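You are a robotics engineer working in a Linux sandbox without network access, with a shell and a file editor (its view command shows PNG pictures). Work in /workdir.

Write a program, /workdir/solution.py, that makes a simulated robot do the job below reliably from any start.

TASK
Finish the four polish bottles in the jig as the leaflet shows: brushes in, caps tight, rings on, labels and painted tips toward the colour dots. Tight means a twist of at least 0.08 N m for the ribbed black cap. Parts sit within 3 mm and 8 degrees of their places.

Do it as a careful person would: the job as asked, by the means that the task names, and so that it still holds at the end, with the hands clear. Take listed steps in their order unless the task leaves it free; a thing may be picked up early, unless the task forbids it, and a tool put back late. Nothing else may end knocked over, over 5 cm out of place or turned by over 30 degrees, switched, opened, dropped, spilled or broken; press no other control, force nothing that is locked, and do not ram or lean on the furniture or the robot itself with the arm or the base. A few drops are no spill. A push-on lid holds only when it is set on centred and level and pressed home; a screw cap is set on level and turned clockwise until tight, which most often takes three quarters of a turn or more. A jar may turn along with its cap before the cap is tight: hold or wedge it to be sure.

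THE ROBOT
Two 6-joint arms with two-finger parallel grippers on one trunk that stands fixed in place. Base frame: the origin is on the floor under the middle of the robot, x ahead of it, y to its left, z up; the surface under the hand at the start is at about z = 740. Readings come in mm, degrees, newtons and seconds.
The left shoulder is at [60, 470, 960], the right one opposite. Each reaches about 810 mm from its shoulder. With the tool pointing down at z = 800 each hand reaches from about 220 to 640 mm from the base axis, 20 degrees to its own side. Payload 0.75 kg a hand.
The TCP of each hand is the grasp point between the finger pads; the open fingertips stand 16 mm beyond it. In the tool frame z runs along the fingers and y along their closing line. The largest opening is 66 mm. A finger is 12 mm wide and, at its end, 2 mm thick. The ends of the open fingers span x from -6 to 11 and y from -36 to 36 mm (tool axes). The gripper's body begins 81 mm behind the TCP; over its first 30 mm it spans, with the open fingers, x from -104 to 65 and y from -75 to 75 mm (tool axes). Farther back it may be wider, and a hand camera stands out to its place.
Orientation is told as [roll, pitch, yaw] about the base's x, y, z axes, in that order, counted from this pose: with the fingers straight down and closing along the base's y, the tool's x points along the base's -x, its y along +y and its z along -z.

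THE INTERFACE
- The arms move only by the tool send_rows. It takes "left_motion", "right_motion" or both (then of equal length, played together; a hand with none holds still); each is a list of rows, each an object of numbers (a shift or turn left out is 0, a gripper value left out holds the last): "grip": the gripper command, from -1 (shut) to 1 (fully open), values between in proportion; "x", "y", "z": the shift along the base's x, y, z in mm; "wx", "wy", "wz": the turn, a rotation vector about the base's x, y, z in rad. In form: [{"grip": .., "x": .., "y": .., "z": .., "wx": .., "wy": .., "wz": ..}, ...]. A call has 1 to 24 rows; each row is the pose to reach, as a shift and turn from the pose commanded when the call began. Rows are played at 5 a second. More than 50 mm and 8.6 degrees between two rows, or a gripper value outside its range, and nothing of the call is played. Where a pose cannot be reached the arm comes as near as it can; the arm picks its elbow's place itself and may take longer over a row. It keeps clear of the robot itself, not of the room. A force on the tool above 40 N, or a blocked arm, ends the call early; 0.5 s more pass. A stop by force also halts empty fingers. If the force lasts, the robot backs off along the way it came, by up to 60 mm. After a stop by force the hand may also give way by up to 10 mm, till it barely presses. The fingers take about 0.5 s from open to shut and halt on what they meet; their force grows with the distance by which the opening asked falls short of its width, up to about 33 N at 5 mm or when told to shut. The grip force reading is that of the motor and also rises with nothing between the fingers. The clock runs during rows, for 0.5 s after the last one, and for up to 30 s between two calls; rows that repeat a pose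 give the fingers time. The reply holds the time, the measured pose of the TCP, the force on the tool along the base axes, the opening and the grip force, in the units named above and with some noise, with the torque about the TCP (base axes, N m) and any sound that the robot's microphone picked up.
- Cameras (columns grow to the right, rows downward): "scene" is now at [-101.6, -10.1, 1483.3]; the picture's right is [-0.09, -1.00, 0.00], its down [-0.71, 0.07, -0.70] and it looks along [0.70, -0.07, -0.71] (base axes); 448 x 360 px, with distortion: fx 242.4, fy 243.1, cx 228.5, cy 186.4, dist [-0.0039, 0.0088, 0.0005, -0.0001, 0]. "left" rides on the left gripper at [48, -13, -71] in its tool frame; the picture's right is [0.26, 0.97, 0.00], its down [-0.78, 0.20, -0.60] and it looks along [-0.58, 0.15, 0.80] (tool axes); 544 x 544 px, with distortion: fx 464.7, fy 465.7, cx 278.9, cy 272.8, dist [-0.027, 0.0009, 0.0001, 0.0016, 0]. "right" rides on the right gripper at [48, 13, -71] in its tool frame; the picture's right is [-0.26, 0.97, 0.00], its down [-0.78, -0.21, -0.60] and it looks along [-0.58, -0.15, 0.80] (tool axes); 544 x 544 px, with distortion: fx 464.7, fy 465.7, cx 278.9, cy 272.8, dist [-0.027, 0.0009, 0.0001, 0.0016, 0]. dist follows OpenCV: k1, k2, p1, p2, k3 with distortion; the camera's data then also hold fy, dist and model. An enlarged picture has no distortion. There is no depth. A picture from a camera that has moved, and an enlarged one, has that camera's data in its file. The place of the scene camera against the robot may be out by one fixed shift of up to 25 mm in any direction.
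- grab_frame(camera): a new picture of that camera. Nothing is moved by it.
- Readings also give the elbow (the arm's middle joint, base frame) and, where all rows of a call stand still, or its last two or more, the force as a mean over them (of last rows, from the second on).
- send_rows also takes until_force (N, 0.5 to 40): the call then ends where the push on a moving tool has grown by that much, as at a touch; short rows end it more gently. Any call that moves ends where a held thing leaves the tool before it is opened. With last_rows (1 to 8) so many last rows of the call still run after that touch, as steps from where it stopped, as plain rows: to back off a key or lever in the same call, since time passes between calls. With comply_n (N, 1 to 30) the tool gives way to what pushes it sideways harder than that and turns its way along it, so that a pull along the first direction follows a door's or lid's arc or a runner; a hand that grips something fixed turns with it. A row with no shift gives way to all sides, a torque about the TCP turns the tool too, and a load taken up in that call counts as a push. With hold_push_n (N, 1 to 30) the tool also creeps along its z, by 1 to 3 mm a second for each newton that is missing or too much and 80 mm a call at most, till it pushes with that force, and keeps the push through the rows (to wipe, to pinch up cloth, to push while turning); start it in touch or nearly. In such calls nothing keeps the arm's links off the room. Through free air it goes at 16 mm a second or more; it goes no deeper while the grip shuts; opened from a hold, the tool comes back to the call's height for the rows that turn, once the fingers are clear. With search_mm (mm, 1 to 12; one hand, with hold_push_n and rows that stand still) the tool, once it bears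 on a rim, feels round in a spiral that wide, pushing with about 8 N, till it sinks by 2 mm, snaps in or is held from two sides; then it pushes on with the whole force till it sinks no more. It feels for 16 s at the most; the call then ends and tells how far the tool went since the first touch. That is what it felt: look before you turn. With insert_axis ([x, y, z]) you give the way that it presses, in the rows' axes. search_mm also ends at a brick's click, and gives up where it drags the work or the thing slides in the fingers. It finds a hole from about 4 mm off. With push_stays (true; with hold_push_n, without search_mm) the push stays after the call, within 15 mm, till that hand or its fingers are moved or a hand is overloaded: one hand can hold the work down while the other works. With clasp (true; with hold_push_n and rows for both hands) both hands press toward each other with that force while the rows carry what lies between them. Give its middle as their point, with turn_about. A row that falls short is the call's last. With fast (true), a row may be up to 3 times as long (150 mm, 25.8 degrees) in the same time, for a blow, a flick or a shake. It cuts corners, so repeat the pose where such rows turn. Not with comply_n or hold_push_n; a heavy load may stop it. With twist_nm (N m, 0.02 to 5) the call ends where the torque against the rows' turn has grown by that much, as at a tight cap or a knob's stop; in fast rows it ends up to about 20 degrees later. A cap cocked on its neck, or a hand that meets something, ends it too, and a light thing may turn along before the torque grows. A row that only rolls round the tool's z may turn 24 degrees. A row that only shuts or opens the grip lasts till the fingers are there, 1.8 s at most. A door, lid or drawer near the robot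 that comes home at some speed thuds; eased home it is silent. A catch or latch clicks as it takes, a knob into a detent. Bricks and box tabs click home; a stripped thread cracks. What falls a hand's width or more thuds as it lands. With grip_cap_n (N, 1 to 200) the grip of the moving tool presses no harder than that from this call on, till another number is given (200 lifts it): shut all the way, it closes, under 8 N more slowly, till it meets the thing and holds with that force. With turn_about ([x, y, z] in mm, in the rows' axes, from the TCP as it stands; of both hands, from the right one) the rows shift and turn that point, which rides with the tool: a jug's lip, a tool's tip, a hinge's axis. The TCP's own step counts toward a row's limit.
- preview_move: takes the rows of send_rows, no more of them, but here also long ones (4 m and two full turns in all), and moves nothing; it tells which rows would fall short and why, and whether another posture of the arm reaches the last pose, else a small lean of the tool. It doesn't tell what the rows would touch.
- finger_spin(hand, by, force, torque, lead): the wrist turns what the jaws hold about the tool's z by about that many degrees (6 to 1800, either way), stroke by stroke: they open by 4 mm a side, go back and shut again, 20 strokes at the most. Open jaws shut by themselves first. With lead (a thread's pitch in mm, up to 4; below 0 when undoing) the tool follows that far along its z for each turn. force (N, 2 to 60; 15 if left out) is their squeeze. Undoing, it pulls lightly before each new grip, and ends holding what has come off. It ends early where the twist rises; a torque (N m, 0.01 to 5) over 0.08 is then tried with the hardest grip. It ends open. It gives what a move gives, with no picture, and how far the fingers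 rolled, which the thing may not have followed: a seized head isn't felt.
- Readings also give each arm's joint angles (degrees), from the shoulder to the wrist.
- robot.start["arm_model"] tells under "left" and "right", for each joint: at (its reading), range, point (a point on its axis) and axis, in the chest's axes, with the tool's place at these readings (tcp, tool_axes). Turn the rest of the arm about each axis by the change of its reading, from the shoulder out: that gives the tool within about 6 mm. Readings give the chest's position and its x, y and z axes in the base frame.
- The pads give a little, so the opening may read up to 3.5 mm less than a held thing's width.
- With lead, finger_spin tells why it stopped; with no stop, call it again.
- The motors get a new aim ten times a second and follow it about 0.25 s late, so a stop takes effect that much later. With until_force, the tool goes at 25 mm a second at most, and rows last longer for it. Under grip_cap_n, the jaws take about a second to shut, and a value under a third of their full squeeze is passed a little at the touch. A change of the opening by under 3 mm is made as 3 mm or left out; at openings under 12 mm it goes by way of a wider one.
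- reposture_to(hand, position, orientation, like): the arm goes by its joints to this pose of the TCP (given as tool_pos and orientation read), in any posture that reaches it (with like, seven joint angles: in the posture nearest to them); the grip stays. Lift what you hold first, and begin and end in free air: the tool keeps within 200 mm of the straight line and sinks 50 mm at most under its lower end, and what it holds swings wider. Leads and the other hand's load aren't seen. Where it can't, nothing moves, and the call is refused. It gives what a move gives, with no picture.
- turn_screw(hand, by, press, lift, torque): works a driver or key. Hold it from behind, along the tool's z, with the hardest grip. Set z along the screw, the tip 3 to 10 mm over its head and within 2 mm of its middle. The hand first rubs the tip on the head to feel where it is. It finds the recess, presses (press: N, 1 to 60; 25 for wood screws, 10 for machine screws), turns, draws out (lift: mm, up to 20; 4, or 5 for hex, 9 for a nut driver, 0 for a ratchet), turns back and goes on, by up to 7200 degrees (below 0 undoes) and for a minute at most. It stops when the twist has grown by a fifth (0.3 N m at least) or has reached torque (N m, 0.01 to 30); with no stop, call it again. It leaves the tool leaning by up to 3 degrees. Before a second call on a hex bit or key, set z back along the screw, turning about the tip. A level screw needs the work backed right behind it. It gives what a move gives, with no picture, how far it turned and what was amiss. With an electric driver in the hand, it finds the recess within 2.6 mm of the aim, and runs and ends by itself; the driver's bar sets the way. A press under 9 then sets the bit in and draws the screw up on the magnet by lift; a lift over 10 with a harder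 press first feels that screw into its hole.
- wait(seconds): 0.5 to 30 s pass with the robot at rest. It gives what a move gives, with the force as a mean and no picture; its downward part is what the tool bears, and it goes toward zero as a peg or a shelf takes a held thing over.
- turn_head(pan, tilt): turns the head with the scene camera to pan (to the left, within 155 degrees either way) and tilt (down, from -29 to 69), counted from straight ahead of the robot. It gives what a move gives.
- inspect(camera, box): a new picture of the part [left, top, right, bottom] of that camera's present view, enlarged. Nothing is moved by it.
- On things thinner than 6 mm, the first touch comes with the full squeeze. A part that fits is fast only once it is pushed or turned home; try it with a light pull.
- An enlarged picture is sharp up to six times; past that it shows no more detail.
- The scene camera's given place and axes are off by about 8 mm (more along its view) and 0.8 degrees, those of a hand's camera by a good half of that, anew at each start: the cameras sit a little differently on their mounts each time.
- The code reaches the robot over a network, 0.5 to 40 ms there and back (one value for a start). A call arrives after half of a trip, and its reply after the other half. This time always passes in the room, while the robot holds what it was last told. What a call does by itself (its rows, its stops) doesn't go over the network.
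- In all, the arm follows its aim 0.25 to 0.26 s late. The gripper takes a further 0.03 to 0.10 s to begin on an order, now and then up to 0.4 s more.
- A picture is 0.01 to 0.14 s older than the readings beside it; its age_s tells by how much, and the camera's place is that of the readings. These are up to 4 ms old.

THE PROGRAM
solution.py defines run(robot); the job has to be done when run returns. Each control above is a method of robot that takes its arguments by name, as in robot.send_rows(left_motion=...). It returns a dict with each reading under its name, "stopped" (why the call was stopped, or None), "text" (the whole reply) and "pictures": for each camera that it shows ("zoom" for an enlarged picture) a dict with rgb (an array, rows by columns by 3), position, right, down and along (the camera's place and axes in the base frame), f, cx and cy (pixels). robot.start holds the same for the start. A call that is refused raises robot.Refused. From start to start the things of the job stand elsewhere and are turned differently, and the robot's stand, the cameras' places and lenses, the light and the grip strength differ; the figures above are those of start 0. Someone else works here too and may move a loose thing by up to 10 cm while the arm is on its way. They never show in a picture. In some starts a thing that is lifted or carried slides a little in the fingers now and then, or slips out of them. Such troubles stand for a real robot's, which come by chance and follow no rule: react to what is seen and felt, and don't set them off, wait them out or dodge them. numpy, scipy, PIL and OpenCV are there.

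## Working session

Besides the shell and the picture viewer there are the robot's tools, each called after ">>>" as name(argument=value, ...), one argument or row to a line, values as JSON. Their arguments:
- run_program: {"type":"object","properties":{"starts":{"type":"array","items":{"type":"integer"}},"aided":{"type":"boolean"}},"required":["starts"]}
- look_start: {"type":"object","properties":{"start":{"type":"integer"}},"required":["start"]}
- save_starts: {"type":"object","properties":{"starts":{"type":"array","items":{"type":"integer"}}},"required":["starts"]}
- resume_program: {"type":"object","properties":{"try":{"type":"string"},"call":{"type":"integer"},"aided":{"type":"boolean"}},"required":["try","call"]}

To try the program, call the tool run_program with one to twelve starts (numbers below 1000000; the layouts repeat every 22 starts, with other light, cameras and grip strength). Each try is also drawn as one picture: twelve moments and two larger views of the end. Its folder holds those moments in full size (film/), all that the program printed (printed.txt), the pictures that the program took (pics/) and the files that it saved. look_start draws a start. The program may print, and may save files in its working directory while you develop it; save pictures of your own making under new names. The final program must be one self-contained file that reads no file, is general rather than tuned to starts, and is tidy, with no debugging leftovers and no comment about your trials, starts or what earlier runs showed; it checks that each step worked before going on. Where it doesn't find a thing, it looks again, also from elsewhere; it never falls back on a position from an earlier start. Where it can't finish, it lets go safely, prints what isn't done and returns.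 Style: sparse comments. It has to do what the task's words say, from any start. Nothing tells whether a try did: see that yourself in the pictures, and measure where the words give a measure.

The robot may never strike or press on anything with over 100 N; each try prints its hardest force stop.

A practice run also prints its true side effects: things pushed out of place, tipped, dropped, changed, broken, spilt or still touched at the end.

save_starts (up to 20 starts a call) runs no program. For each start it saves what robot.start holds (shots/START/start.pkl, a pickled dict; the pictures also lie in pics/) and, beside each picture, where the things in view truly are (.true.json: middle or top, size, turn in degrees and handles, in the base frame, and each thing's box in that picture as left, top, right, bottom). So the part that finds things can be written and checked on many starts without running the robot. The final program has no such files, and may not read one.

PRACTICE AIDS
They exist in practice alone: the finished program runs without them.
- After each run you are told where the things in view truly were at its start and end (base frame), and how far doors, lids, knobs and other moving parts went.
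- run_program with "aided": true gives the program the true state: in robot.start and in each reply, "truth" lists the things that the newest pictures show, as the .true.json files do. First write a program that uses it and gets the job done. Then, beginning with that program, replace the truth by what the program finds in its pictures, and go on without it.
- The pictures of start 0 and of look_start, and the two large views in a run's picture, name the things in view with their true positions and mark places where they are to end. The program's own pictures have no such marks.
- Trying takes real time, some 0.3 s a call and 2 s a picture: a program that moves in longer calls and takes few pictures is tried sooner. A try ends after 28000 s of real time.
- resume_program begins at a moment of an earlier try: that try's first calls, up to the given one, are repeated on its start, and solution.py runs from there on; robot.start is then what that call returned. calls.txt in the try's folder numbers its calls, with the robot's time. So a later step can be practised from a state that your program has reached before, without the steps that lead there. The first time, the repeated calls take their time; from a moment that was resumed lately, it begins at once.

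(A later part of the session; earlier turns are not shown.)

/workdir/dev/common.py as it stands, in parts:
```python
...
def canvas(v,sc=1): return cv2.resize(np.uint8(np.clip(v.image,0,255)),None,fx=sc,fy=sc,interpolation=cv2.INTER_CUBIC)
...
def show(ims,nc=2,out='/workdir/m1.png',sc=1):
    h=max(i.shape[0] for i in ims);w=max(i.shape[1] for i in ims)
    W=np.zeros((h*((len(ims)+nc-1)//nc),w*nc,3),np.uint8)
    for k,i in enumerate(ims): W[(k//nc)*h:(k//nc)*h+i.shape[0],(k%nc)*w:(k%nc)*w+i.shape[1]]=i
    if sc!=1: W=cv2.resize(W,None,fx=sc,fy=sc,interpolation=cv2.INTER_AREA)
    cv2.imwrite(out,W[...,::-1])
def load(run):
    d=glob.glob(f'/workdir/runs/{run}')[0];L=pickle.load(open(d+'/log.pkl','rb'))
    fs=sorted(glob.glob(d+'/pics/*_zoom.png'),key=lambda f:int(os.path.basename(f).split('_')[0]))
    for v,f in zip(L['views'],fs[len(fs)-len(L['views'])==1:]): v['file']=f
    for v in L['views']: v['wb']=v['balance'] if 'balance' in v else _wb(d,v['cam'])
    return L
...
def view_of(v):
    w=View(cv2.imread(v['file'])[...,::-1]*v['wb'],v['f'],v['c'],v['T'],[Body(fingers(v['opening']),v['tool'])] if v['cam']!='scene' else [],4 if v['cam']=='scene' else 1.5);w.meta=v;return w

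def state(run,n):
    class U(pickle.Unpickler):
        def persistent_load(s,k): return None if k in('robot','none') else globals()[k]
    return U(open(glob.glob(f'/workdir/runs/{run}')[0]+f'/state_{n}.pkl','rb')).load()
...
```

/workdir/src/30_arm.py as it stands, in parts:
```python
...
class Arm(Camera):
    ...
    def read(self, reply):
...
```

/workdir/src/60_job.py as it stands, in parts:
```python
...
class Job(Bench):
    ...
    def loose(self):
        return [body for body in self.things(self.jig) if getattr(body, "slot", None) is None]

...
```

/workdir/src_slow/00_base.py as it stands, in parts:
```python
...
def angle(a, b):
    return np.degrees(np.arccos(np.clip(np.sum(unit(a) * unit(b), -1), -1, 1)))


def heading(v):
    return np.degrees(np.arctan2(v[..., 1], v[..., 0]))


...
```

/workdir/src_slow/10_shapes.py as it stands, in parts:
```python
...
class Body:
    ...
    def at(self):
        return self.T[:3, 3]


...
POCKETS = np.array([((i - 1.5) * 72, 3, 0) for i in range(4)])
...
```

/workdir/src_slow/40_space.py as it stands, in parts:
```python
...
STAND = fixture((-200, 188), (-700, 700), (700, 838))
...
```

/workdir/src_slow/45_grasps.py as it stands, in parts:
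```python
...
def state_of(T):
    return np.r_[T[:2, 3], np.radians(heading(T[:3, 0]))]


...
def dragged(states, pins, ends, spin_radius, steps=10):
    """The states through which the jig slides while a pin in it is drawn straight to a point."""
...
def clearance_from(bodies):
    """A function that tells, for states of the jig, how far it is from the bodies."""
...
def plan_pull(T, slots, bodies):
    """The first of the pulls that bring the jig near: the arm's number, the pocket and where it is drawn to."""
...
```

>>> run_program(
  starts=[2201,2202,2204,2206,2207,2209,2211,2212,2214,2215,2217,2219],
  aided=true,
)

```text
start 2201: the program ran to its end; ended at 2619 s after 1780 calls; force stops 0; side effects: none; picture: runs/066_start2201/film.png
truly, at the start (base frame, mm): capping jig middle [538.0, 131.0, 752.0], turned 13.0 degrees; square pink bottle middle [609.0, 272.0, 772.0], turned -90.0 degrees; pink swatch ring middle [542.0, 348.0, 753.0], turned -90.0 degrees; square teal bottle middle [477.0, 272.0, 772.0], turned -90.0 degrees; bottle brush middle [543.0, -209.0, 778.0], turned -90.0 degrees; teal swatch ring middle [686.0, 369.0, 753.0], turned 0.0 degrees; square purple bottle middle [669.0, 243.0, 772.0], turned -24.0 degrees; bottle brush middle [609.0, -209.0, 778.0], turned -90.0 degrees; purple swatch ring middle [476.0, 348.0, 753.0], turned -90.0 degrees; square orange bottle middle [543.0, 272.0, 772.0], turned -90.0 degrees; bottle brush middle [675.0, -209.0, 778.0], turned -90.0 degrees; orange swatch ring middle [608.0, 348.0, 753.0], turned -90.0 degrees; ribbed black cap middle [496.0, -156.0, 754.0], turned 46.0 degrees; ribbed black cap middle [427.0, -161.0, 750.0], turned 153.0 degrees; ribbed black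 cap middle [459.0, -339.0, 750.0], turned -56.0 degrees; ribbed black cap middle [498.0, -295.0, 758.0], turned 150.0 degrees
truly, at the end (base frame, mm): capping jig middle [542.0, 150.0, 752.0], turned 13.0 degrees; square pink bottle middle [436.0, 128.0, 773.0], turned 13.0 degrees; pink swatch ring middle [438.0, 117.0, 790.0], turned 14.0 degrees; square teal bottle middle [506.0, 144.0, 773.0], turned 13.0 degrees; teal swatch ring middle [508.0, 134.0, 790.0], turned 15.0 degrees; square purple bottle middle [576.0, 160.0, 773.0], turned 13.0 degrees; purple swatch ring middle [577.0, 150.0, 790.0], turned 9.0 degrees; square orange bottle middle [646.0, 178.0, 773.0], turned 13.0 degrees; orange swatch ring middle [647.0, 167.0, 790.0], turned 11.0 degrees; ribbed black cap middle [646.0, 178.0, 803.0], turned -178.0 degrees; ribbed black cap middle [576.0, 160.0, 803.0], turned -63.0 degrees; ribbed black cap middle [436.0, 128.0, 803.0], turned 117.0 degrees; ribbed black cap middle [506.0, 144.0, 803.0], turned 0.0 degrees; black powder jar middle [446.0, -490.0, 761.0], turned -90.0 degrees; purple powder jar middle [446.0, -555.0, 761.0], turned -90.0 degrees; yellow powder jar middle [511.0, -490.0, 761.0], turned -90.0 degrees
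All four bottles are finished.

start 2202: the program ran to its end; ended at 2570 s after 1702 calls; force stops 0; side effects: none; picture: runs/066_start2202/film.png
truly, at the start (base frame, mm): capping jig middle [552.0, -5.0, 752.0], turned 156.0 degrees; square pink bottle middle [614.0, 304.0, 772.0], turned -18.0 degrees; bottle brush middle [472.0, -197.0, 778.0], turned -90.0 degrees; pink swatch ring middle [673.0, 313.0, 753.0], turned 88.0 degrees; square teal bottle middle [477.0, 272.0, 772.0], turned -90.0 degrees; bottle brush middle [538.0, -197.0, 778.0], turned -90.0 degrees; teal swatch ring middle [708.0, 381.0, 754.0], turned -9.0 degrees; square purple bottle middle [557.0, 323.0, 772.0], turned -68.0 degrees; bottle brush middle [604.0, -196.0, 778.0], turned -90.0 degrees; purple swatch ring middle [620.0, 365.0, 753.0], turned -82.0 degrees; square orange bottle middle [552.0, 241.0, 772.0], turned 4.0 degrees; bottle brush middle [670.0, -196.0, 778.0], turned -90.0 degrees; orange swatch ring middle [538.0, 385.0, 754.0], turned -14.0 degrees; ribbed black cap middle [491.0, -252.0, 758.0], turned 108.0 degrees; ribbed black cap middle [539.0, -269.0, 766.0], turned -90.0 degrees; ribbed black cap middle [493.0, -395.0, 750.0], turned -85.0 degrees
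truly, at the end (base frame, mm): capping jig middle [536.0, 1.0, 752.0], turned 157.0 degrees; square pink bottle middle [634.0, -44.0, 773.0], turned 157.0 degrees; pink swatch ring middle [637.0, -34.0, 790.0], turned 157.0 degrees; square teal bottle middle [569.0, -15.0, 773.0], turned 157.0 degrees; teal swatch ring middle [573.0, -4.0, 790.0], turned 158.0 degrees; square purple bottle middle [502.0, 13.0, 773.0], turned 157.0 degrees; purple swatch ring middle [506.0, 24.0, 790.0], turned 154.0 degrees; square orange bottle middle [436.0, 41.0, 773.0], turned 157.0 degrees; orange swatch ring middle [440.0, 52.0, 790.0], turned 155.0 degrees; ribbed black cap middle [502.0, 13.0, 803.0], turned 22.0 degrees; ribbed black cap middle [436.0, 41.0, 803.0], turned -72.0 degrees; ribbed black cap middle [569.0, -15.0, 803.0], turned 130.0 degrees; ribbed black cap middle [634.0, -44.0, 803.0], turned 164.0 degrees; black powder jar middle [446.0, -490.0, 761.0], turned -90.0 degrees; purple powder jar middle [446.0, -555.0, 761.0], turned -90.0 degrees; yellow powder jar middle [511.0, -490.0, 761.0], turned -90.0 degrees
All four bottles are finished.

start 2204: the program ran to its end; ended at 2518 s after 1728 calls; force stops 0; side effects: none; picture: runs/066_start2204/film.png
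truly, at the start (base frame, mm): capping jig middle [544.0, -64.0, 752.0], turned -171.0 degrees; square pink bottle middle [485.0, 290.0, 772.0], turned -171.0 degrees; bottle brush middle [477.0, -209.0, 778.0], turned -90.0 degrees; pink swatch ring middle [487.0, 231.0, 753.0], turned -11.0 degrees; square teal bottle middle [577.0, 419.0, 754.0], turned -106.0 degrees; bottle brush middle [543.0, -209.0, 778.0], turned -90.0 degrees; teal swatch ring middle [593.0, 310.0, 753.0], turned 27.0 degrees; square purple bottle middle [529.0, 308.0, 772.0], turned -92.0 degrees; bottle brush middle [609.0, -209.0, 778.0], turned -90.0 degrees; purple swatch ring middle [476.0, 348.0, 753.0], turned -90.0 degrees; square orange bottle middle [624.0, 220.0, 768.0], turned 142.0 degrees; bottle brush middle [675.0, -209.0, 778.0], turned -90.0 degrees; orange swatch ring middle [690.0, 277.0, 753.0], turned -25.0 degrees; ribbed black cap middle [495.0, -252.0, 758.0], turned 85.0 degrees; ribbed black cap middle [398.0, -272.0, 750.0], turned -23.0 degrees; ribbed black cap middle [555.0, -324.0, 755.0], turned -59.0 degrees
truly, at the end (base frame, mm): capping jig middle [533.0, -61.0, 752.0], turned -168.0 degrees; square pink bottle middle [639.0, -42.0, 773.0], turned -168.0 degrees; bottle brush middle [427.0, -87.0, 785.0], turned -107.0 degrees; pink swatch ring middle [635.0, -32.0, 790.0], turned -166.0 degrees; square teal bottle middle [568.0, -57.0, 773.0], turned -168.0 degrees; teal swatch ring middle [565.0, -47.0, 790.0], turned -166.0 degrees; square purple bottle middle [498.0, -72.0, 773.0], turned -168.0 degrees; purple swatch ring middle [494.0, -62.0, 790.0], turned -168.0 degrees; square orange bottle middle [428.0, -87.0, 773.0], turned -168.0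 degrees; orange swatch ring middle [690.0, 277.0, 753.0], turned -25.0 degrees; ribbed black cap middle [639.0, -42.0, 803.0], turned 101.0 degrees; ribbed black cap middle [498.0, -72.0, 803.0], turned 42.0 degrees; ribbed black cap middle [704.0, -494.0, 750.0], turned -50.0 degrees; ribbed black cap middle [568.0, -57.0, 803.0], turned -137.0 degrees; black powder jar middle [446.0, -490.0, 761.0], turned -90.0 degrees; purple powder jar middle [446.0, -555.0, 761.0], turned -90.0 degrees
Not done (the ring does not sit right): cap of the orange place, ring of the orange place.

start 2206: the program ran to its end; ended at 2451 s after 1653 calls; force stops 0; side effects: none; picture: runs/066_start2206/film.png
truly, at the start (base frame, mm): capping jig middle [566.0, -39.0, 752.0], turned -6.0 degrees; square pink bottle middle [645.0, 267.0, 772.0], turned 3.0 degrees; bottle brush middle [477.0, -209.0, 778.0], turned -90.0 degrees; pink swatch ring middle [542.0, 348.0, 753.0], turned -90.0 degrees; square teal bottle middle [466.0, 195.0, 754.0], turned -99.0 degrees; bottle brush middle [543.0, -209.0, 778.0], turned -90.0 degrees; teal swatch ring middle [635.0, 395.0, 749.0], turned 108.0 degrees; square purple bottle middle [705.0, 300.0, 772.0], turned 171.0 degrees; bottle brush middle [609.0, -209.0, 778.0], turned -90.0 degrees; purple swatch ring middle [476.0, 348.0, 753.0], turned -90.0 degrees; square orange bottle middle [707.0, 353.0, 772.0], turned 112.0 degrees; bottle brush middle [675.0, -209.0, 778.0], turned -90.0 degrees; orange swatch ring middle [554.0, 289.0, 753.0], turned 142.0 degrees; ribbed black cap middle [532.0, -367.0, 750.0], turned 108.0 degrees; ribbed black cap middle [531.0, -170.0, 757.0], turned 83.0 degrees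; ribbed black cap middle [448.0, -244.0, 758.0], turned -89.0 degrees
truly, at the end (base frame, mm): capping jig middle [563.0, -47.0, 752.0], turned -2.0 degrees; square pink bottle middle [455.0, -39.0, 773.0], turned -2.0 degrees; pink swatch ring middle [453.0, -50.0, 790.0], turned 0.0 degrees; square teal bottle middle [527.0, -42.0, 773.0], turned -2.0 degrees; teal swatch ring middle [526.0, -53.0, 790.0], turned 0.0 degrees; square purple bottle middle [599.0, -44.0, 773.0], turned -2.0 degrees; purple swatch ring middle [598.0, -55.0, 790.0], turned -2.0 degrees; square orange bottle middle [671.0, -46.0, 773.0], turned -2.0 degrees; orange swatch ring middle [669.0, -57.0, 790.0], turned -3.0 degrees; ribbed black cap middle [599.0, -44.0, 803.0], turned 163.0 degrees; ribbed black cap middle [455.0, -39.0, 803.0], turned 30.0 degrees; ribbed black cap middle [527.0, -42.0, 803.0], turned -107.0 degrees; ribbed black cap middle [671.0, -46.0, 803.0], turned 145.0 degrees; black powder jar middle [446.0, -490.0, 761.0], turned -90.0 degrees; purple powder jar middle [446.0, -555.0, 761.0], turned -90.0 degrees; yellow powder jar middle [511.0, -490.0, 761.0], turned -90.0 degrees
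All four bottles are finished.

start 2207: the program ran to its end; ended at 2480 s after 1655 calls; force stops 0; side effects: none; picture: runs/066_start2207/film.png
truly, at the start (base frame, mm): capping jig middle [548.0, -37.0, 752.0], turned 168.0 degrees; square pink bottle middle [620.0, 268.0, 772.0], turned -88.0 degrees; bottle brush middle [477.0, -209.0, 778.0], turned -90.0 degrees; pink swatch ring middle [628.0, 226.0, 751.0], turned 89.0 degrees; square teal bottle middle [488.0, 263.0, 772.0], turned -88.0 degrees; bottle brush middle [543.0, -209.0, 778.0], turned -90.0 degrees; teal swatch ring middle [704.0, 276.0, 753.0], turned 8.0 degrees; square purple bottle middle [561.0, 313.0, 772.0], turned 131.0 degrees; bottle brush middle [609.0, -209.0, 778.0], turned -90.0 degrees; purple swatch ring middle [494.0, 390.0, 747.0], turned -137.0 degrees; square orange bottle middle [554.0, 265.0, 772.0], turned -88.0 degrees; bottle brush middle [675.0, -209.0, 778.0], turned -90.0 degrees; orange swatch ring middle [579.0, 393.0, 748.0], turned 134.0 degrees; ribbed black cap middle [505.0, -294.0, 758.0], turned 21.0 degrees; ribbed black cap middle [563.0, -359.0, 750.0], turned 92.0 degrees; ribbed black cap middle [444.0, -286.0, 758.0], turned 4.0 degrees
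truly, at the end (base frame, mm): capping jig middle [545.0, -28.0, 752.0], turned 163.0 degrees; square pink bottle middle [646.0, -63.0, 773.0], turned 163.0 degrees; pink swatch ring middle [649.0, -53.0, 790.0], turned 162.0 degrees; square teal bottle middle [578.0, -41.0, 773.0], turned 163.0 degrees; teal swatch ring middle [580.0, -30.0, 790.0], turned 162.0 degrees; square purple bottle middle [509.0, -20.0, 773.0], turned 163.0 degrees; purple swatch ring middle [511.0, -10.0, 790.0], turned 162.0 degrees; square orange bottle middle [440.0, 0.0, 773.0], turned 163.0 degrees; orange swatch ring middle [443.0, 11.0, 790.0], turned 162.0 degrees; ribbed black cap middle [509.0, -20.0, 803.0], turned 2.0 degrees; ribbed black cap middle [440.0, 0.0, 803.0], turned 87.0 degrees; ribbed black cap middle [578.0, -41.0, 803.0], turned 12.0 degrees; ribbed black cap middle [646.0, -63.0, 803.0], turned 21.0 degrees; black powder jar middle [446.0, -490.0, 761.0], turned -90.0 degrees; purple powder jar middle [446.0, -555.0, 761.0], turned -90.0 degrees; yellow powder jar middle [511.0, -490.0, 761.0], turned -90.0 degrees
All four bottles are finished.

start 2209: the program ran to its end; ended at 2440 s after 1628 calls; force stops 0; side effects: none; picture: runs/066_start2209/film.png
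truly, at the start (base frame, mm): capping jig middle [555.0, -5.0, 752.0], turned -131.0 degrees; square pink bottle middle [592.0, 262.0, 772.0], turned 151.0 degrees; bottle brush middle [477.0, -209.0, 778.0], turned -90.0 degrees; pink swatch ring middle [542.0, 348.0, 753.0], turned -90.0 degrees; square teal bottle middle [478.0, 315.0, 772.0], turned -142.0 degrees; bottle brush middle [543.0, -209.0, 778.0], turned -90.0 degrees; teal swatch ring middle [682.0, 377.0, 753.0], turned 150.0 degrees; square purple bottle middle [644.0, 192.0, 754.0], turned 175.0 degrees; bottle brush middle [609.0, -209.0, 778.0], turned -90.0 degrees; purple swatch ring middle [528.0, 392.0, 751.0], turned -94.0 degrees; square orange bottle middle [543.0, 272.0, 772.0], turned -90.0 degrees; bottle brush middle [675.0, -209.0, 778.0], turned -90.0 degrees; orange swatch ring middle [598.0, 331.0, 753.0], turned -172.0 degrees; ribbed black cap middle [520.0, -306.0, 758.0], turned 51.0 degrees; ribbed black cap middle [368.0, -200.0, 750.0], turned 169.0 degrees; ribbed black cap middle [609.0, -281.0, 766.0], turned -90.0 degrees
truly, at the end (base frame, mm): capping jig middle [545.0, -13.0, 752.0], turned -132.0 degrees; square pink bottle middle [620.0, 65.0, 773.0], turned -132.0 degrees; pink swatch ring middle [612.0, 72.0, 790.0], turned -131.0 degrees; square teal bottle middle [571.0, 12.0, 773.0], turned -132.0 degrees; teal swatch ring middle [562.0, 19.0, 790.0], turned -130.0 degrees; square purple bottle middle [523.0, -41.0, 773.0], turned -132.0 degrees; purple swatch ring middle [515.0, -32.0, 790.0], turned -135.0 degrees; square orange bottle middle [474.0, -94.0, 773.0], turned -132.0 degrees; orange swatch ring middle [467.0, -85.0, 790.0], turned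 -135.0 degrees; ribbed black cap middle [571.0, 12.0, 803.0], turned -71.0 degrees; ribbed black cap middle [620.0, 65.0, 803.0], turned -92.0 degrees; ribbed black cap middle [523.0, -41.0, 803.0], turned 64.0 degrees; ribbed black cap middle [474.0, -94.0, 803.0], turned 19.0 degrees; black powder jar middle [446.0, -490.0, 761.0], turned -90.0 degrees; purple powder jar middle [446.0, -555.0, 761.0], turned -90.0 degrees; yellow powder jar middle [511.0, -490.0, 761.0], turned -90.0 degrees
All four bottles are finished.

start 2211: the program ran to its end; ended at 2473 s after 1613 calls; force stops 0; side effects: none; picture: runs/066_start2211/film.png
truly, at the start (base frame, mm): capping jig middle [553.0, 70.0, 752.0], turned 142.0 degrees; square pink bottle middle [609.0, 272.0, 772.0], turned -90.0 degrees; pink swatch ring middle [542.0, 348.0, 753.0], turned -90.0 degrees; square teal bottle middle [524.0, 195.0, 754.0], turned 41.0 degrees; bottle brush middle [543.0, -209.0, 778.0], turned -90.0 degrees; teal swatch ring middle [691.0, 396.0, 748.0], turned -135.0 degrees; square purple bottle middle [675.0, 272.0, 772.0], turned -90.0 degrees; bottle brush middle [609.0, -209.0, 778.0], turned -90.0 degrees; purple swatch ring middle [476.0, 348.0, 753.0], turned -90.0 degrees; square orange bottle middle [607.0, 206.0, 754.0], turned 29.0 degrees; bottle brush middle [675.0, -209.0, 778.0], turned -90.0 degrees; orange swatch ring middle [615.0, 380.0, 753.0], turned 90.0 degrees; ribbed black cap middle [416.0, -152.0, 750.0], turned 165.0 degrees; ribbed black cap middle [541.0, -147.0, 750.0], turned 118.0 degrees; ribbed black cap middle [509.0, -239.0, 758.0], turned 72.0 degrees; ribbed black cap middle [536.0, -363.0, 750.0], turned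 110.0 degrees
truly, at the end (base frame, mm): capping jig middle [549.0, 78.0, 752.0], turned 144.0 degrees; square pink bottle middle [634.0, 13.0, 773.0], turned 145.0 degrees; pink swatch ring middle [639.0, 21.0, 790.0], turned 144.0 degrees; square teal bottle middle [575.0, 55.0, 773.0], turned 145.0 degrees; teal swatch ring middle [581.0, 63.0, 790.0], turned 144.0 degrees; square purple bottle middle [517.0, 96.0, 773.0], turned 144.0 degrees; purple swatch ring middle [523.0, 104.0, 790.0], turned 147.0 degrees; square orange bottle middle [459.0, 138.0, 773.0], turned 145.0 degrees; orange swatch ring middle [465.0, 146.0, 790.0], turned 147.0 degrees; ribbed black cap middle [634.0, 13.0, 803.0], turned -36.0 degrees; ribbed black cap middle [459.0, 138.0, 803.0], turned 30.0 degrees; ribbed black cap middle [517.0, 96.0, 803.0], turned -50.0 degrees; ribbed black cap middle [575.0, 55.0, 803.0], turned -66.0 degrees; black powder jar middle [446.0, -490.0, 761.0], turned -90.0 degrees; purple powder jar middle [446.0, -555.0, 761.0], turned -90.0 degrees; yellow powder jar middle [511.0, -490.0, 761.0], turned -90.0 degrees
All four bottles are finished.

start 2212: the program ran to its end; ended at 2691 s after 1828 calls; force stops 0; side effects: none; picture: runs/066_start2212/film.png
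truly, at the start (base frame, mm): capping jig middle [552.0, 1.0, 752.0], turned 83.0 degrees; square pink bottle middle [609.0, 272.0, 772.0], turned -90.0 degrees; bottle brush middle [477.0, -209.0, 778.0], turned -90.0 degrees; pink swatch ring middle [542.0, 348.0, 753.0], turned -90.0 degrees; square teal bottle middle [599.0, 192.0, 754.0], turned 112.0 degrees; bottle brush middle [543.0, -209.0, 778.0], turned -90.0 degrees; teal swatch ring middle [674.0, 360.0, 753.0], turned -99.0 degrees; square purple bottle middle [619.0, 423.0, 754.0], turned -116.0 degrees; bottle brush middle [609.0, -209.0, 778.0], turned -90.0 degrees; purple swatch ring middle [476.0, 348.0, 753.0], turned -90.0 degrees; square orange bottle middle [675.0, 259.0, 772.0], turned -25.0 degrees; bottle brush middle [675.0, -209.0, 778.0], turned -90.0 degrees; orange swatch ring middle [608.0, 348.0, 753.0], turned -90.0 degrees; ribbed black cap middle [477.0, -281.0, 766.0], turned -90.0 degrees; ribbed black cap middle [433.0, -308.0, 755.0], turned -145.0 degrees; ribbed black cap middle [549.0, -334.0, 750.0], turned -94.0 degrees
truly, at the end (base frame, mm): capping jig middle [560.0, 14.0, 752.0], turned 88.0 degrees; square pink bottle middle [553.0, -94.0, 773.0], turned 88.0 degrees; pink swatch ring middle [563.0, -94.0, 790.0], turned 87.0 degrees; square teal bottle middle [555.0, -22.0, 773.0], turned 88.0 degrees; teal swatch ring middle [565.0, -22.0, 790.0], turned 84.0 degrees; square purple bottle middle [557.0, 49.0, 773.0], turned 88.0 degrees; purple swatch ring middle [567.0, 48.0, 790.0], turned 87.0 degrees; square orange bottle middle [560.0, 121.0, 773.0], turned 88.0 degrees; orange swatch ring middle [570.0, 120.0, 790.0], turned 86.0 degrees; ribbed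 black cap middle [555.0, -22.0, 803.0], turned -36.0 degrees; ribbed black cap middle [553.0, -94.0, 803.0], turned 142.0 degrees; ribbed black cap middle [557.0, 49.0, 803.0], turned -93.0 degrees; ribbed black cap middle [560.0, 121.0, 803.0], turned -94.0 degrees; black powder jar middle [446.0, -490.0, 761.0], turned -90.0 degrees; purple powder jar middle [446.0, -555.0, 761.0], turned -90.0 degrees; yellow powder jar middle [511.0, -490.0, 761.0], turned -90.0 degrees
All four bottles are finished.

start 2214: the program ran to its end; ended at 2582 s after 1671 calls; force stops 0; side effects: none; picture: runs/066_start2214/film.png
truly, at the start (base frame, mm): capping jig middle [528.0, -9.0, 752.0], turned 99.0 degrees; square pink bottle middle [609.0, 272.0, 772.0], turned -90.0 degrees; pink swatch ring middle [542.0, 348.0, 753.0], turned -90.0 degrees; square teal bottle middle [582.0, 197.0, 754.0], turned -173.0 degrees; teal swatch ring middle [674.0, 348.0, 753.0], turned -90.0 degrees; square purple bottle middle [706.0, 198.0, 754.0], turned 117.0 degrees; purple swatch ring middle [476.0, 348.0, 753.0], turned -90.0 degrees; square orange bottle middle [523.0, 283.0, 772.0], turned -179.0 degrees; orange swatch ring middle [608.0, 348.0, 753.0], turned -90.0 degrees; ribbed black cap middle [473.0, -330.0, 754.0], turned -16.0 degrees; ribbed black cap middle [524.0, -274.0, 758.0], turned 37.0 degrees; ribbed black cap middle [609.0, -281.0, 766.0], turned -90.0 degrees; ribbed black cap middle [675.0, -281.0, 766.0], turned -90.0 degrees; purple powder jar middle [446.0, -555.0, 761.0], turned -90.0 degrees; stepped side middle [539.0, -619.0, 801.0], turned -90.0 degrees; silver glitter pot middle [451.0, -765.0, 753.0], turned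 -90.0 degrees
truly, at the end (base frame, mm): capping jig middle [526.0, 10.0, 752.0], turned 98.0 degrees; square pink bottle middle [537.0, -97.0, 773.0], turned 98.0 degrees; pink swatch ring middle [547.0, -95.0, 790.0], turned 98.0 degrees; square teal bottle middle [527.0, -26.0, 773.0], turned 98.0 degrees; teal swatch ring middle [537.0, -24.0, 790.0], turned 100.0 degrees; square purple bottle middle [517.0, 45.0, 773.0], turned 98.0 degrees; purple swatch ring middle [527.0, 46.0, 790.0], turned 95.0 degrees; square orange bottle middle [507.0, 116.0, 773.0], turned 98.0 degrees; orange swatch ring middle [517.0, 117.0, 790.0], turned 97.0 degrees; ribbed black cap middle [507.0, 116.0, 803.0], turned 58.0 degrees; ribbed black cap middle [537.0, -97.0, 803.0], turned -52.0 degrees; ribbed black cap middle [527.0, -26.0, 803.0], turned 162.0 degrees; ribbed black cap middle [517.0, 45.0, 803.0], turned -88.0 degrees; black powder jar middle [446.0, -490.0, 761.0], turned -90.0 degrees; purple powder jar middle [446.0, -555.0, 761.0], turned -90.0 degrees; yellow powder jar middle [511.0, -490.0, 761.0], turned -90.0 degrees
All four bottles are finished.

start 2215: the program ran to its end; ended at 2519 s after 1605 calls; force stops 0; side effects: none; picture: runs/066_start2215/film.png
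truly, at the start (base frame, mm): capping jig middle [532.0, 67.0, 752.0], turned 42.0 degrees; square pink bottle middle [649.0, 202.0, 754.0], turned -71.0 degrees; pink swatch ring middle [542.0, 348.0, 753.0], turned -90.0 degrees; square teal bottle middle [493.0, 257.0, 772.0], turned -142.0 degrees; teal swatch ring middle [667.0, 397.0, 748.0], turned 177.0 degrees; square purple bottle middle [703.0, 288.0, 772.0], turned -120.0 degrees; bottle brush middle [609.0, -209.0, 778.0], turned -90.0 degrees; purple swatch ring middle [477.0, 343.0, 753.0], turned 26.0 degrees; square orange bottle middle [563.0, 263.0, 772.0], turned 79.0 degrees; bottle brush middle [675.0, -209.0, 778.0], turned -90.0 degrees; orange swatch ring middle [625.0, 326.0, 753.0], turned -17.0 degrees; ribbed black cap middle [434.0, -180.0, 756.0], turned 141.0 degrees; ribbed black cap middle [550.0, -302.0, 758.0], turned 94.0 degrees; ribbed black cap middle [501.0, -279.0, 758.0], turned 46.0 degrees; bottle board middle [576.0, 310.0, 744.0], turned -90.0 degrees; brush board middle [576.0, -245.0, 765.0], turned -90.0 degrees
truly, at the end (base frame, mm): capping jig middle [527.0, 75.0, 752.0], turned 45.0 degrees; square pink bottle middle [448.0, 1.0, 773.0], turned 45.0 degrees; pink swatch ring middle [455.0, -7.0, 790.0], turned 43.0 degrees; square teal bottle middle [499.0, 52.0, 773.0], turned 45.0 degrees; teal swatch ring middle [505.0, 44.0, 790.0], turned 46.0 degrees; square purple bottle middle [550.0, 102.0, 773.0], turned 45.0 degrees; purple swatch ring middle [557.0, 95.0, 790.0], turned 45.0 degrees; square orange bottle middle [601.0, 153.0, 773.0], turned 45.0 degrees; orange swatch ring middle [608.0, 146.0, 790.0], turned 47.0 degrees; ribbed black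 cap middle [601.0, 153.0, 803.0], turned -73.0 degrees; ribbed black cap middle [550.0, 102.0, 803.0], turned -59.0 degrees; ribbed black cap middle [448.0, 1.0, 803.0], turned -61.0 degrees; ribbed black cap middle [499.0, 52.0, 803.0], turned -44.0 degrees; black powder jar middle [446.0, -490.0, 761.0], turned -90.0 degrees; purple powder jar middle [446.0, -555.0, 761.0], turned -90.0 degrees; yellow powder jar middle [511.0, -490.0, 761.0], turned -90.0 degrees
All four bottles are finished.

start 2217: the program ran to its end; ended at 2360 s after 1582 calls; force stops 0; side effects: none; picture: runs/066_start2217/film.png
truly, at the start (base frame, mm): capping jig middle [567.0, 20.0, 752.0], turned 147.0 degrees; square pink bottle middle [670.0, 274.0, 772.0], turned -5.0 degrees; pink swatch ring middle [590.0, 391.0, 751.0], turned -93.0 degrees; square teal bottle middle [610.0, 263.0, 772.0], turned -131.0 degrees; teal swatch ring middle [707.0, 363.0, 756.0], turned -80.0 degrees; square purple bottle middle [561.0, 199.0, 754.0], turned -174.0 degrees; purple swatch ring middle [525.0, 323.0, 753.0], turned 109.0 degrees; square orange bottle middle [502.0, 241.0, 772.0], turned -173.0 degrees; orange swatch ring middle [608.0, 348.0, 753.0], turned -90.0 degrees; ribbed black cap middle [458.0, -292.0, 758.0], turned 135.0 degrees; ribbed black cap middle [508.0, -178.0, 758.0], turned -66.0 degrees; ribbed black cap middle [609.0, -281.0, 766.0], turned -90.0 degrees; ribbed black cap middle [675.0, -281.0, 766.0], turned -90.0 degrees; purple powder jar middle [446.0, -555.0, 761.0], turned -90.0 degrees; stepped side middle [539.0, -619.0, 801.0], turned -90.0 degrees; stepped side middle [539.0, -671.0, 801.0], turned -90.0 degrees
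truly, at the end (base frame, mm): capping jig middle [559.0, 19.0, 752.0], turned 143.0 degrees; square pink bottle middle [642.0, -48.0, 773.0], turned 143.0 degrees; pink swatch ring middle [648.0, -40.0, 790.0], turned 141.0 degrees; square teal bottle middle [585.0, -5.0, 773.0], turned 143.0 degrees; teal swatch ring middle [591.0, 4.0, 790.0], turned 145.0 degrees; square purple bottle middle [528.0, 39.0, 773.0], turned 143.0 degrees; purple swatch ring middle [533.0, 47.0, 790.0], turned 144.0 degrees; square orange bottle middle [471.0, 83.0, 773.0], turned 143.0 degrees; orange swatch ring middle [477.0, 90.0, 790.0], turned 140.0 degrees; ribbed black cap middle [642.0, -48.0, 803.0], turned -163.0 degrees; ribbed black cap middle [585.0, -5.0, 803.0], turned 6.0 degrees; ribbed black cap middle [528.0, 39.0, 803.0], turned -20.0 degrees; ribbed black cap middle [471.0, 83.0, 803.0], turned -10.0 degrees; black powder jar middle [446.0, -490.0, 761.0], turned -90.0 degrees; purple powder jar middle [446.0, -555.0, 761.0], turned -90.0 degrees; yellow powder jar middle [511.0, -490.0, 761.0], turned -90.0 degrees
All four bottles are finished.

start 2219: the program ran to its end; ended at 2562 s after 1695 calls; force stops 0; side effects: none; picture: runs/066_start2219/film.png
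truly, at the start (base frame, mm): capping jig middle [541.0, 1.0, 752.0], turned 71.0 degrees; square pink bottle middle [597.0, 199.0, 754.0], turned 97.0 degrees; pink swatch ring middle [545.0, 368.0, 753.0], turned -152.0 degrees; square teal bottle middle [626.0, 446.0, 754.0], turned -11.0 degrees; teal swatch ring middle [674.0, 348.0, 753.0], turned -90.0 degrees; square purple bottle middle [675.0, 272.0, 772.0], turned -90.0 degrees; bottle brush middle [609.0, -209.0, 778.0], turned -90.0 degrees; purple swatch ring middle [476.0, 348.0, 753.0], turned -90.0 degrees; square orange bottle middle [543.0, 272.0, 772.0], turned -90.0 degrees; bottle brush middle [675.0, -209.0, 778.0], turned -90.0 degrees; orange swatch ring middle [604.0, 331.0, 753.0], turned -180.0 degrees; ribbed black cap middle [499.0, -305.0, 758.0], turned 36.0 degrees; ribbed black cap middle [477.0, -176.0, 758.0], turned 16.0 degrees; ribbed black cap middle [550.0, -265.0, 758.0], turned 60.0 degrees; ribbed black cap middle [426.0, -366.0, 750.0], turned 63.0 degrees; brush board middle [576.0, -245.0, 765.0], turned -90.0 degrees
truly, at the end (base frame, mm): capping jig middle [529.0, 11.0, 752.0], turned 67.0 degrees; square pink bottle middle [484.0, -86.0, 773.0], turned 67.0 degrees; pink swatch ring middle [493.0, -90.0, 790.0], turned 67.0 degrees; square teal bottle middle [512.0, -20.0, 773.0], turned 67.0 degrees; teal swatch ring middle [521.0, -24.0, 790.0], turned 66.0 degrees; square purple bottle middle [540.0, 46.0, 773.0], turned 67.0 degrees; purple swatch ring middle [549.0, 42.0, 790.0], turned 68.0 degrees; square orange bottle middle [568.0, 111.0, 773.0], turned 67.0 degrees; orange swatch ring middle [578.0, 108.0, 790.0], turned 70.0 degrees; ribbed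 black cap middle [512.0, -20.0, 803.0], turned -99.0 degrees; ribbed black cap middle [540.0, 46.0, 803.0], turned -128.0 degrees; ribbed black cap middle [568.0, 111.0, 803.0], turned -98.0 degrees; ribbed black cap middle [484.0, -86.0, 803.0], turned 169.0 degrees; black powder jar middle [446.0, -490.0, 761.0], turned -90.0 degrees; purple powder jar middle [446.0, -555.0, 761.0], turned -90.0 degrees; yellow powder jar middle [511.0, -490.0, 761.0], turned -90.0 degrees
All four bottles are finished.
```

```bash
cd /workdir; grep -v "shove\|line miss" runs/066_start2204/log.txt | cut -c1-230 | grep -n "cap\b\|-cap\|TROUBLE\|survey\|search\|text:" | grep -v "capping\|sight_cap\|screw" | head -90
```

```text
5:[34 60s v17] survey missing []
16:[110 195s v34] TROUBLE secure [] the cap is not where it was seen
59:[314 539s v65] TROUBLE advance ['brush', 0] the brush is not where it was seen
63:[322 555s v69] TROUBLE advance ['brush', 0] the brush is not where it was seen
82:[409 694s v87] survey missing [('cap', 'black', 1)]
99:[486 819s v99] TROUBLE advance ['cap', 0] the cap is not where it was seen
100:[486 819s v99] == advance ['cap', 0] real 481
103:[495 837s v103] TROUBLE advance ['cap', 0] the cap is not where it was seen
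104:[495 837s v103] == advance ['cap', 0] real 489
107:[503 856s v107] locate bla-cap (676.1,-290.3,765.1) yaw 7 tilt 0.3 views 2 oriented True []
108:[503 856s v107] plan bla-cap right final True cost 2.0 w 19.8 open 36 tilt 18/18 to (369.6,17.3,811.0) yaw 3 tilt 0.0
109:[511 869s v108] grasp bla-cap (677.1,-289.7,765.6) yaw 8 tilt 0.4 opening 18.8 held [-0.37  0.    0.53]
122:[664 1061s v111] == advance ['cap', 1] real 629
124:[677 1064s v123] survey missing []
125:[682 1074s v125] locate bla-cap (389.9,-273.9,750.2) yaw -31 tilt 90.5 views 2 oriented True [([398.0, -272.0, 750.0], -23.0, 90)]
126:[682 1074s v125] plan bla-cap right final False cost 7.4 w 19.8 open 36 tilt 4/0 to (370.0,-340.0,749.9) yaw 90 tilt 90.0
127:[690 1086s v126] grasp bla-cap (390.6,-274.3,750.0) yaw -32 tilt 90.6 opening 19.0 held [0.5  0.   0.37]
130:[701 1099s v127] plan bla-cap right final True cost 5.3 w 19.8 open 36 tilt 36/54 to (337.1,-46.2,811.0) yaw 138 tilt 0.0
131:[710 1116s v128] grasp bla-cap (370.3,-341.1,750.1) yaw -94 tilt 90.4 opening 18.8 held [-0.43 -0.   -0.08]
140:[849 1289s v131] == advance ['cap', 2] real 781
141:[852 1296s v132] TROUBLE advance ['cap', 3] no clear path
142:[852 1296s v132] == advance ['cap', 3] real 784
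145:[859 1307s v136] locate bla-cap (491.0,-289.0,757.1) yaw -170 tilt 90.3 views 2 oriented True [([499.0, -287.0, 758.0], 95.0, 90)]
146:[859 1307s v136] plan bla-cap right final False cost 7.7 w 36.0 open 52 tilt 0/0 to (370.0,-340.0,749.9) yaw 108 tilt 90.0
148:[868 1324s v137] grasp bla-cap (491.8,-290.0,757.7) yaw -179 tilt 90.9 opening 35.5 held [-1.1   0.    0.22]
151:[879 1340s v138] plan bla-cap right final True cost 5.3 w 19.8 open 36 tilt 45/45 to (402.4,81.4,811.0) yaw 18 tilt 0.0
152:[887 1354s v139] grasp bla-cap (367.9,-341.6,750.4) yaw -71 tilt 90.4 opening 18.8 held [-0.66 -0.    0.85]
159:[1024 1535s v142] == advance ['cap', 0] real 936
160:[1026 1540s v143] TROUBLE advance ['cap', 3] no clear path
161:[1026 1540s v143] == advance ['cap', 3] real 938
164:[1034 1551s v147] TROUBLE advance ['cap', 3] the cap is not where it was seen
165:[1034 1551s v147] == advance ['cap', 3] real 944
169:[1052 1560s v162] survey missing [('cap', 'black', 1)]
170:[1073 1596s v172] search missing []
171:[1078 1609s v174] TROUBLE advance ['cap', 3] the cap is not where it was seen
172:[1078 1609s v174] == advance ['cap', 3] real 977
176:[1097 1625s v189] survey missing [('cap', 'black', 1)]
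177:[1126 1678s v202] search missing []
178:[1131 1690s v204] TROUBLE advance ['cap', 3] the cap is not where it was seen
179:[1131 1690s v204] == advance ['cap', 3] real 1022
183:[1148 1698s v219] survey missing [('cap', 'black', 1)]
184:[1180 1752s v234] search missing []
185:[1185 1766s v236] TROUBLE advance ['cap', 3] the cap is not where it was seen
186:[1185 1766s v236] == advance ['cap', 3] real 1065
190:[1202 1775s v251] survey missing [('cap', 'black', 1)]
191:[1211 1794s v255] search missing []
192:[1217 1808s v257] TROUBLE advance ['cap', 3] the cap is not where it was seen
193:[1217 1808s v257] == advance ['cap', 3] real 1096
197:[1234 1817s v272] survey missing [('cap', 'black', 1)]
198:[1295 1916s v301] search missing [('cap', 'black', 1)]
200:[1308 1921s v313] survey missing []
201:[1310 1924s v314] TROUBLE advance ['cap', 3] no clear path
202:[1310 1924s v314] == advance ['cap', 3] real 1165
205:[1317 1933s v318] TROUBLE advance ['cap', 3] the cap is not where it was seen
206:[1317 1933s v318] == advance ['cap', 3] real 1170
210:[1333 1940s v332] survey missing []
211:[1335 1943s v333] TROUBLE advance ['cap', 3] no clear path
212:[1335 1943s v333] == advance ['cap', 3] real 1179
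215:[1340 1949s v336] TROUBLE advance ['cap', 3] no clear path
216:[1340 1949s v336] == advance ['cap', 3] real 1183
219:[1345 1955s v339] TROUBLE advance ['cap', 3] no clear path
220:[1345 1955s v339] == advance ['cap', 3] real 1188
231:[1390 2026s v346] TROUBLE advance ['ring', 0] the ring does not sit right
```

View /workdir/runs/066_start2204/film.png

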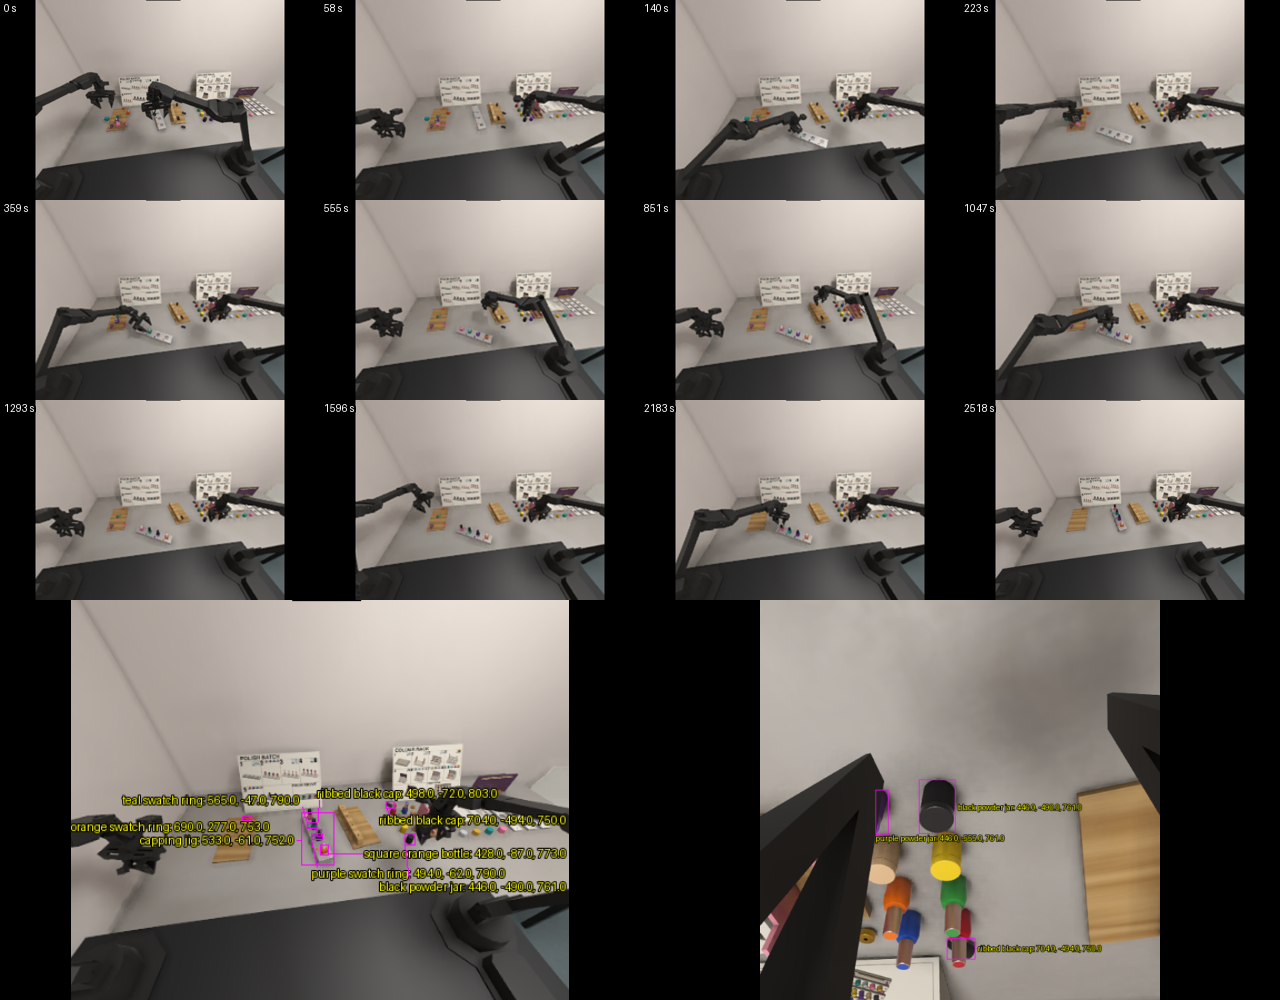

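```bash
cd /workdir && head -22 runs/066_start2204/log.txt | cut -c1-230; python3 - <<'EOF'
import pickle,numpy as np
L=pickle.load(open('/workdir/runs/066_start2204/log.pkl','rb'))
last=None
for i,v in enumerate(L['views'][:110]):
    t=v['truth'] or []
    c=sorted([(tuple(x['centre']),x['yaw'],x['tilt']) for x in t if 'ribbed' in x['name']]); b=[(x['centre'],x['yaw']) for x in t if 'brush board' in x['name']]
    j=[(x['centre'],x['yaw']) for x in t if 'capping' in x['name']]
    if c and (c,b)!=last: print(i,v['n'],v['cam'],v['tag'],c,b,j)
    if c: last=(c,b)
EOF
```

```text
[4 7s v2] find_jig (541.2,-68.5,765.0) yaw -171 tilt 0.0 remote 308 [([544.0, -64.0, 752.0], -171.0, 0)]
[8 16s v3] sight_fingers left True [ 4.32  1.99  1.48  0.57 -0.14 -0.25]
[19 43s v7] sight_fingers right True [-0.79 -7.09  0.55 -0.02 -0.09  0.25]
[32 60s v15] find_boards (576.2,313.1,748.0) yaw 180 tilt 0.0 | (577.2,-251.5,748.0) yaw 0 tilt 0.0 racked 4
[34 60s v17] survey missing []
[34 60s v17] == prepare [] real 71
[39 78s v18] settle 1 [ 0.5  1.3  1.9  0.1 -0.   0.2]
[54 97s v20] find_jig (391.5,-203.0,765.0) yaw -164 tilt 0.0 remote 151 [([397.0, -199.0, 752.0], -164.0, 0)]
[54 97s v20] pull right slot 2 to [ 361.95 -218.24]
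[74 127s v23] find_jig (308.1,-127.2,765.0) yaw -120 tilt 0.0 remote 123 [([314.0, -123.0, 752.0], -120.0, 0)]
[74 127s v23] pull right slot 0 to [354.67 -34.35]
[79 137s v24] settle 1 [ 0.4 -1.3  1.4 -0.1 -0.2 -0.2]
[91 153s v26] find_jig (351.0,-13.9,765.0) yaw -117 tilt 0.0 remote 4 [([356.0, -10.0, 752.0], -117.0, 0)]
[91 153s v26] pull left slot 0 to [396.23  80.47]
[106 186s v32] == bring_jig [] real 132
[110 195s v34] TROUBLE secure [] the cap is not where it was seen
[110 195s v34] == secure [] real 136
[113 199s v36] find_jig (350.2,-13.3,765.0) yaw -117 tilt 0.0 remote 5 [([356.0, -10.0, 752.0], -117.0, 0)]
[113 199s v36] == recover [] real 139
[119 211s v39] locate pin-bottle (479.4,287.6,772.4) yaw -171 tilt 0.3 views 3 oriented True [([485.0, 290.0, 772.0], -171.0, 0)]
[119 211s v39] plan pin-bottle left final True cost 0.5 w 28.0 open 44 tilt 0/0 to (402.1,81.4,773.0) yaw -117 tilt 0.0
[128 228s v40] grasp pin-bottle (479.6,287.7,773.4) yaw -171 tilt 0.3 opening 27.4 held [-1.11  0.   -1.1 ]
0 3 scene overlook [((398.0, -272.0, 750.0), -23.0, 90), ((495.0, -252.0, 758.0), 85.0, 90), ((555.0, -324.0, 755.0), -59.0, 110)] [] [([544.0, -64.0, 752.0], -171.0)]
18 53 scene overlook [((398.0, -272.0, 750.0), -23.0, 90), ((501.0, -287.0, 758.0), 95.0, 90), ((704.0, -494.0, 750.0), -50.0, 90)] [] [([397.0, -199.0, 752.0], -164.0)]
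74 342 right take_aim [((398.0, -272.0, 750.0), -23.0, 90), ((499.0, -287.0, 758.0), 95.0, 90), ((704.0, -494.0, 750.0), -50.0, 90)] [] [([356.0, -10.0, 752.0], -117.0)]
```

```bash
cd /workdir && grep -n "find_boards" runs/066_start2204/log.txt | head -3 | cut -c1-200; cat > /tmp/pp.py <<'EOF'
exec(open('/workdir/dev/common.py').read())
B=state('066_start2204',34)
print(B.jig.T[:2,3],heading(B.jig.T[:3,0]))
for b in B.loose(): print(b.shape.name,b.at.round(),round(angle(b.T[:3,2],Z)))
r=plan_pull(B.jig.T,range(4),B.loose()+[STAND]); print(r)
cl=clearance_from(B.loose()+[STAND]); st=state_of(B.jig.T)[None]
print('start',cl(st))
for rad in (80,110):
    tr=dragged(st,POCKETS[[r[1]]],r[2][None],rad); print(cl(tr)[:,0], tr[-1,0]*(1,1,57.3))
L=load('066_start2204')
show([canvas(view_of(L['views'][i])) for i in (0,15,16,17,18,19)],3)
EOF
python3 /tmp/pp.py; grep -h "\] pull" runs/*_start{4,104,126,148,1016,2006,2028}/log.txt 2>/dev/null | cut -c1-100 | head -30
```

```text
4:[32 60s v15] find_boards (576.2,313.1,748.0) yaw 180 tilt 0.0 | (577.2,-251.5,748.0) yaw 0 tilt 0.0 racked 4
81:[409 694s v87] find_boards (570.2,307.6,748.0) yaw -180 tilt 0.0 | (575.7,-269.5,748.0) yaw 10 tilt 0.0 racked 2
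123:[668 1064s v114] find_boards (570.2,307.6,748.0) yaw -180 tilt 0.0 | (571.5,-273.1,748.0) yaw 10 tilt 0.0 racked 0
[538.45 -68.2 ] -170.95885986615136
board [576. 313. 748.] 0
board [ 577. -251.  748.] 0
brush [ 478. -216.  777.] 0
brush [ 544. -216.  777.] 0
brush [ 610. -215.  777.] 0
brush [ 676. -215.  777.] 0
bottle [483. 291. 772.] 0
bottle [577. 423. 754.] 90
bottle [528. 310. 772.] 0
bottle [624. 221. 768.] 20
ring [487. 243. 753.] 0
ring [588. 322. 753.] 0
ring [486. 351. 753.] 0
ring [695. 288. 753.] 0
cap [ 672. -286.  766.] 0
cap [ 491. -258.  758.] 90
cap [ 552. -330.  754.] 110
cap [385. -48. 758.] 0
(1, 2, array([ 361.95, -218.24]))
start [2.87]
[23.4  32.76 25.03 17.19  4.11  5.73  0.    0.    0.    0.  ] [ 392.24 -198.54 -151.73]
[20.54 29.89 26.27 17.19  4.11  0.    0.    0.    0.    0.  ] [ 394.21 -201.98 -158.03]
[47 90s v18] pull right slot 3 to [ 294.33 -165.45]
[67 122s v21] pull right slot 0 to [437.83   2.09]
[83 147s v24] pull left slot 0 to [368.4   82.59]
[97 168s v27] pull right slot 3 to [ 313.97 -117.39]
[56 105s v20] pull right slot 3 to [ 306.8  -158.91]
[74 133s v23] pull right slot 0 to [391.13  20.92]
[88 154s v26] pull right slot 3 to [ 293.17 -131.37]
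[54 98s v20] pull right slot 3 to [ 307.05 -160.29]
[72 126s v23] pull right slot 0 to [392.37  22.71]
[87 150s v26] pull left slot 0 to [389.24  85.  ]
[101 171s v29] pull right slot 3 to [ 312.34 -121.92]
[55 105s v20] pull right slot 3 to [291.96 -38.61]
[74 134s v23] pull left slot 3 to [284.32 158.1 ]
[91 160s v26] pull right slot 0 to [390.65 -82.41]
```

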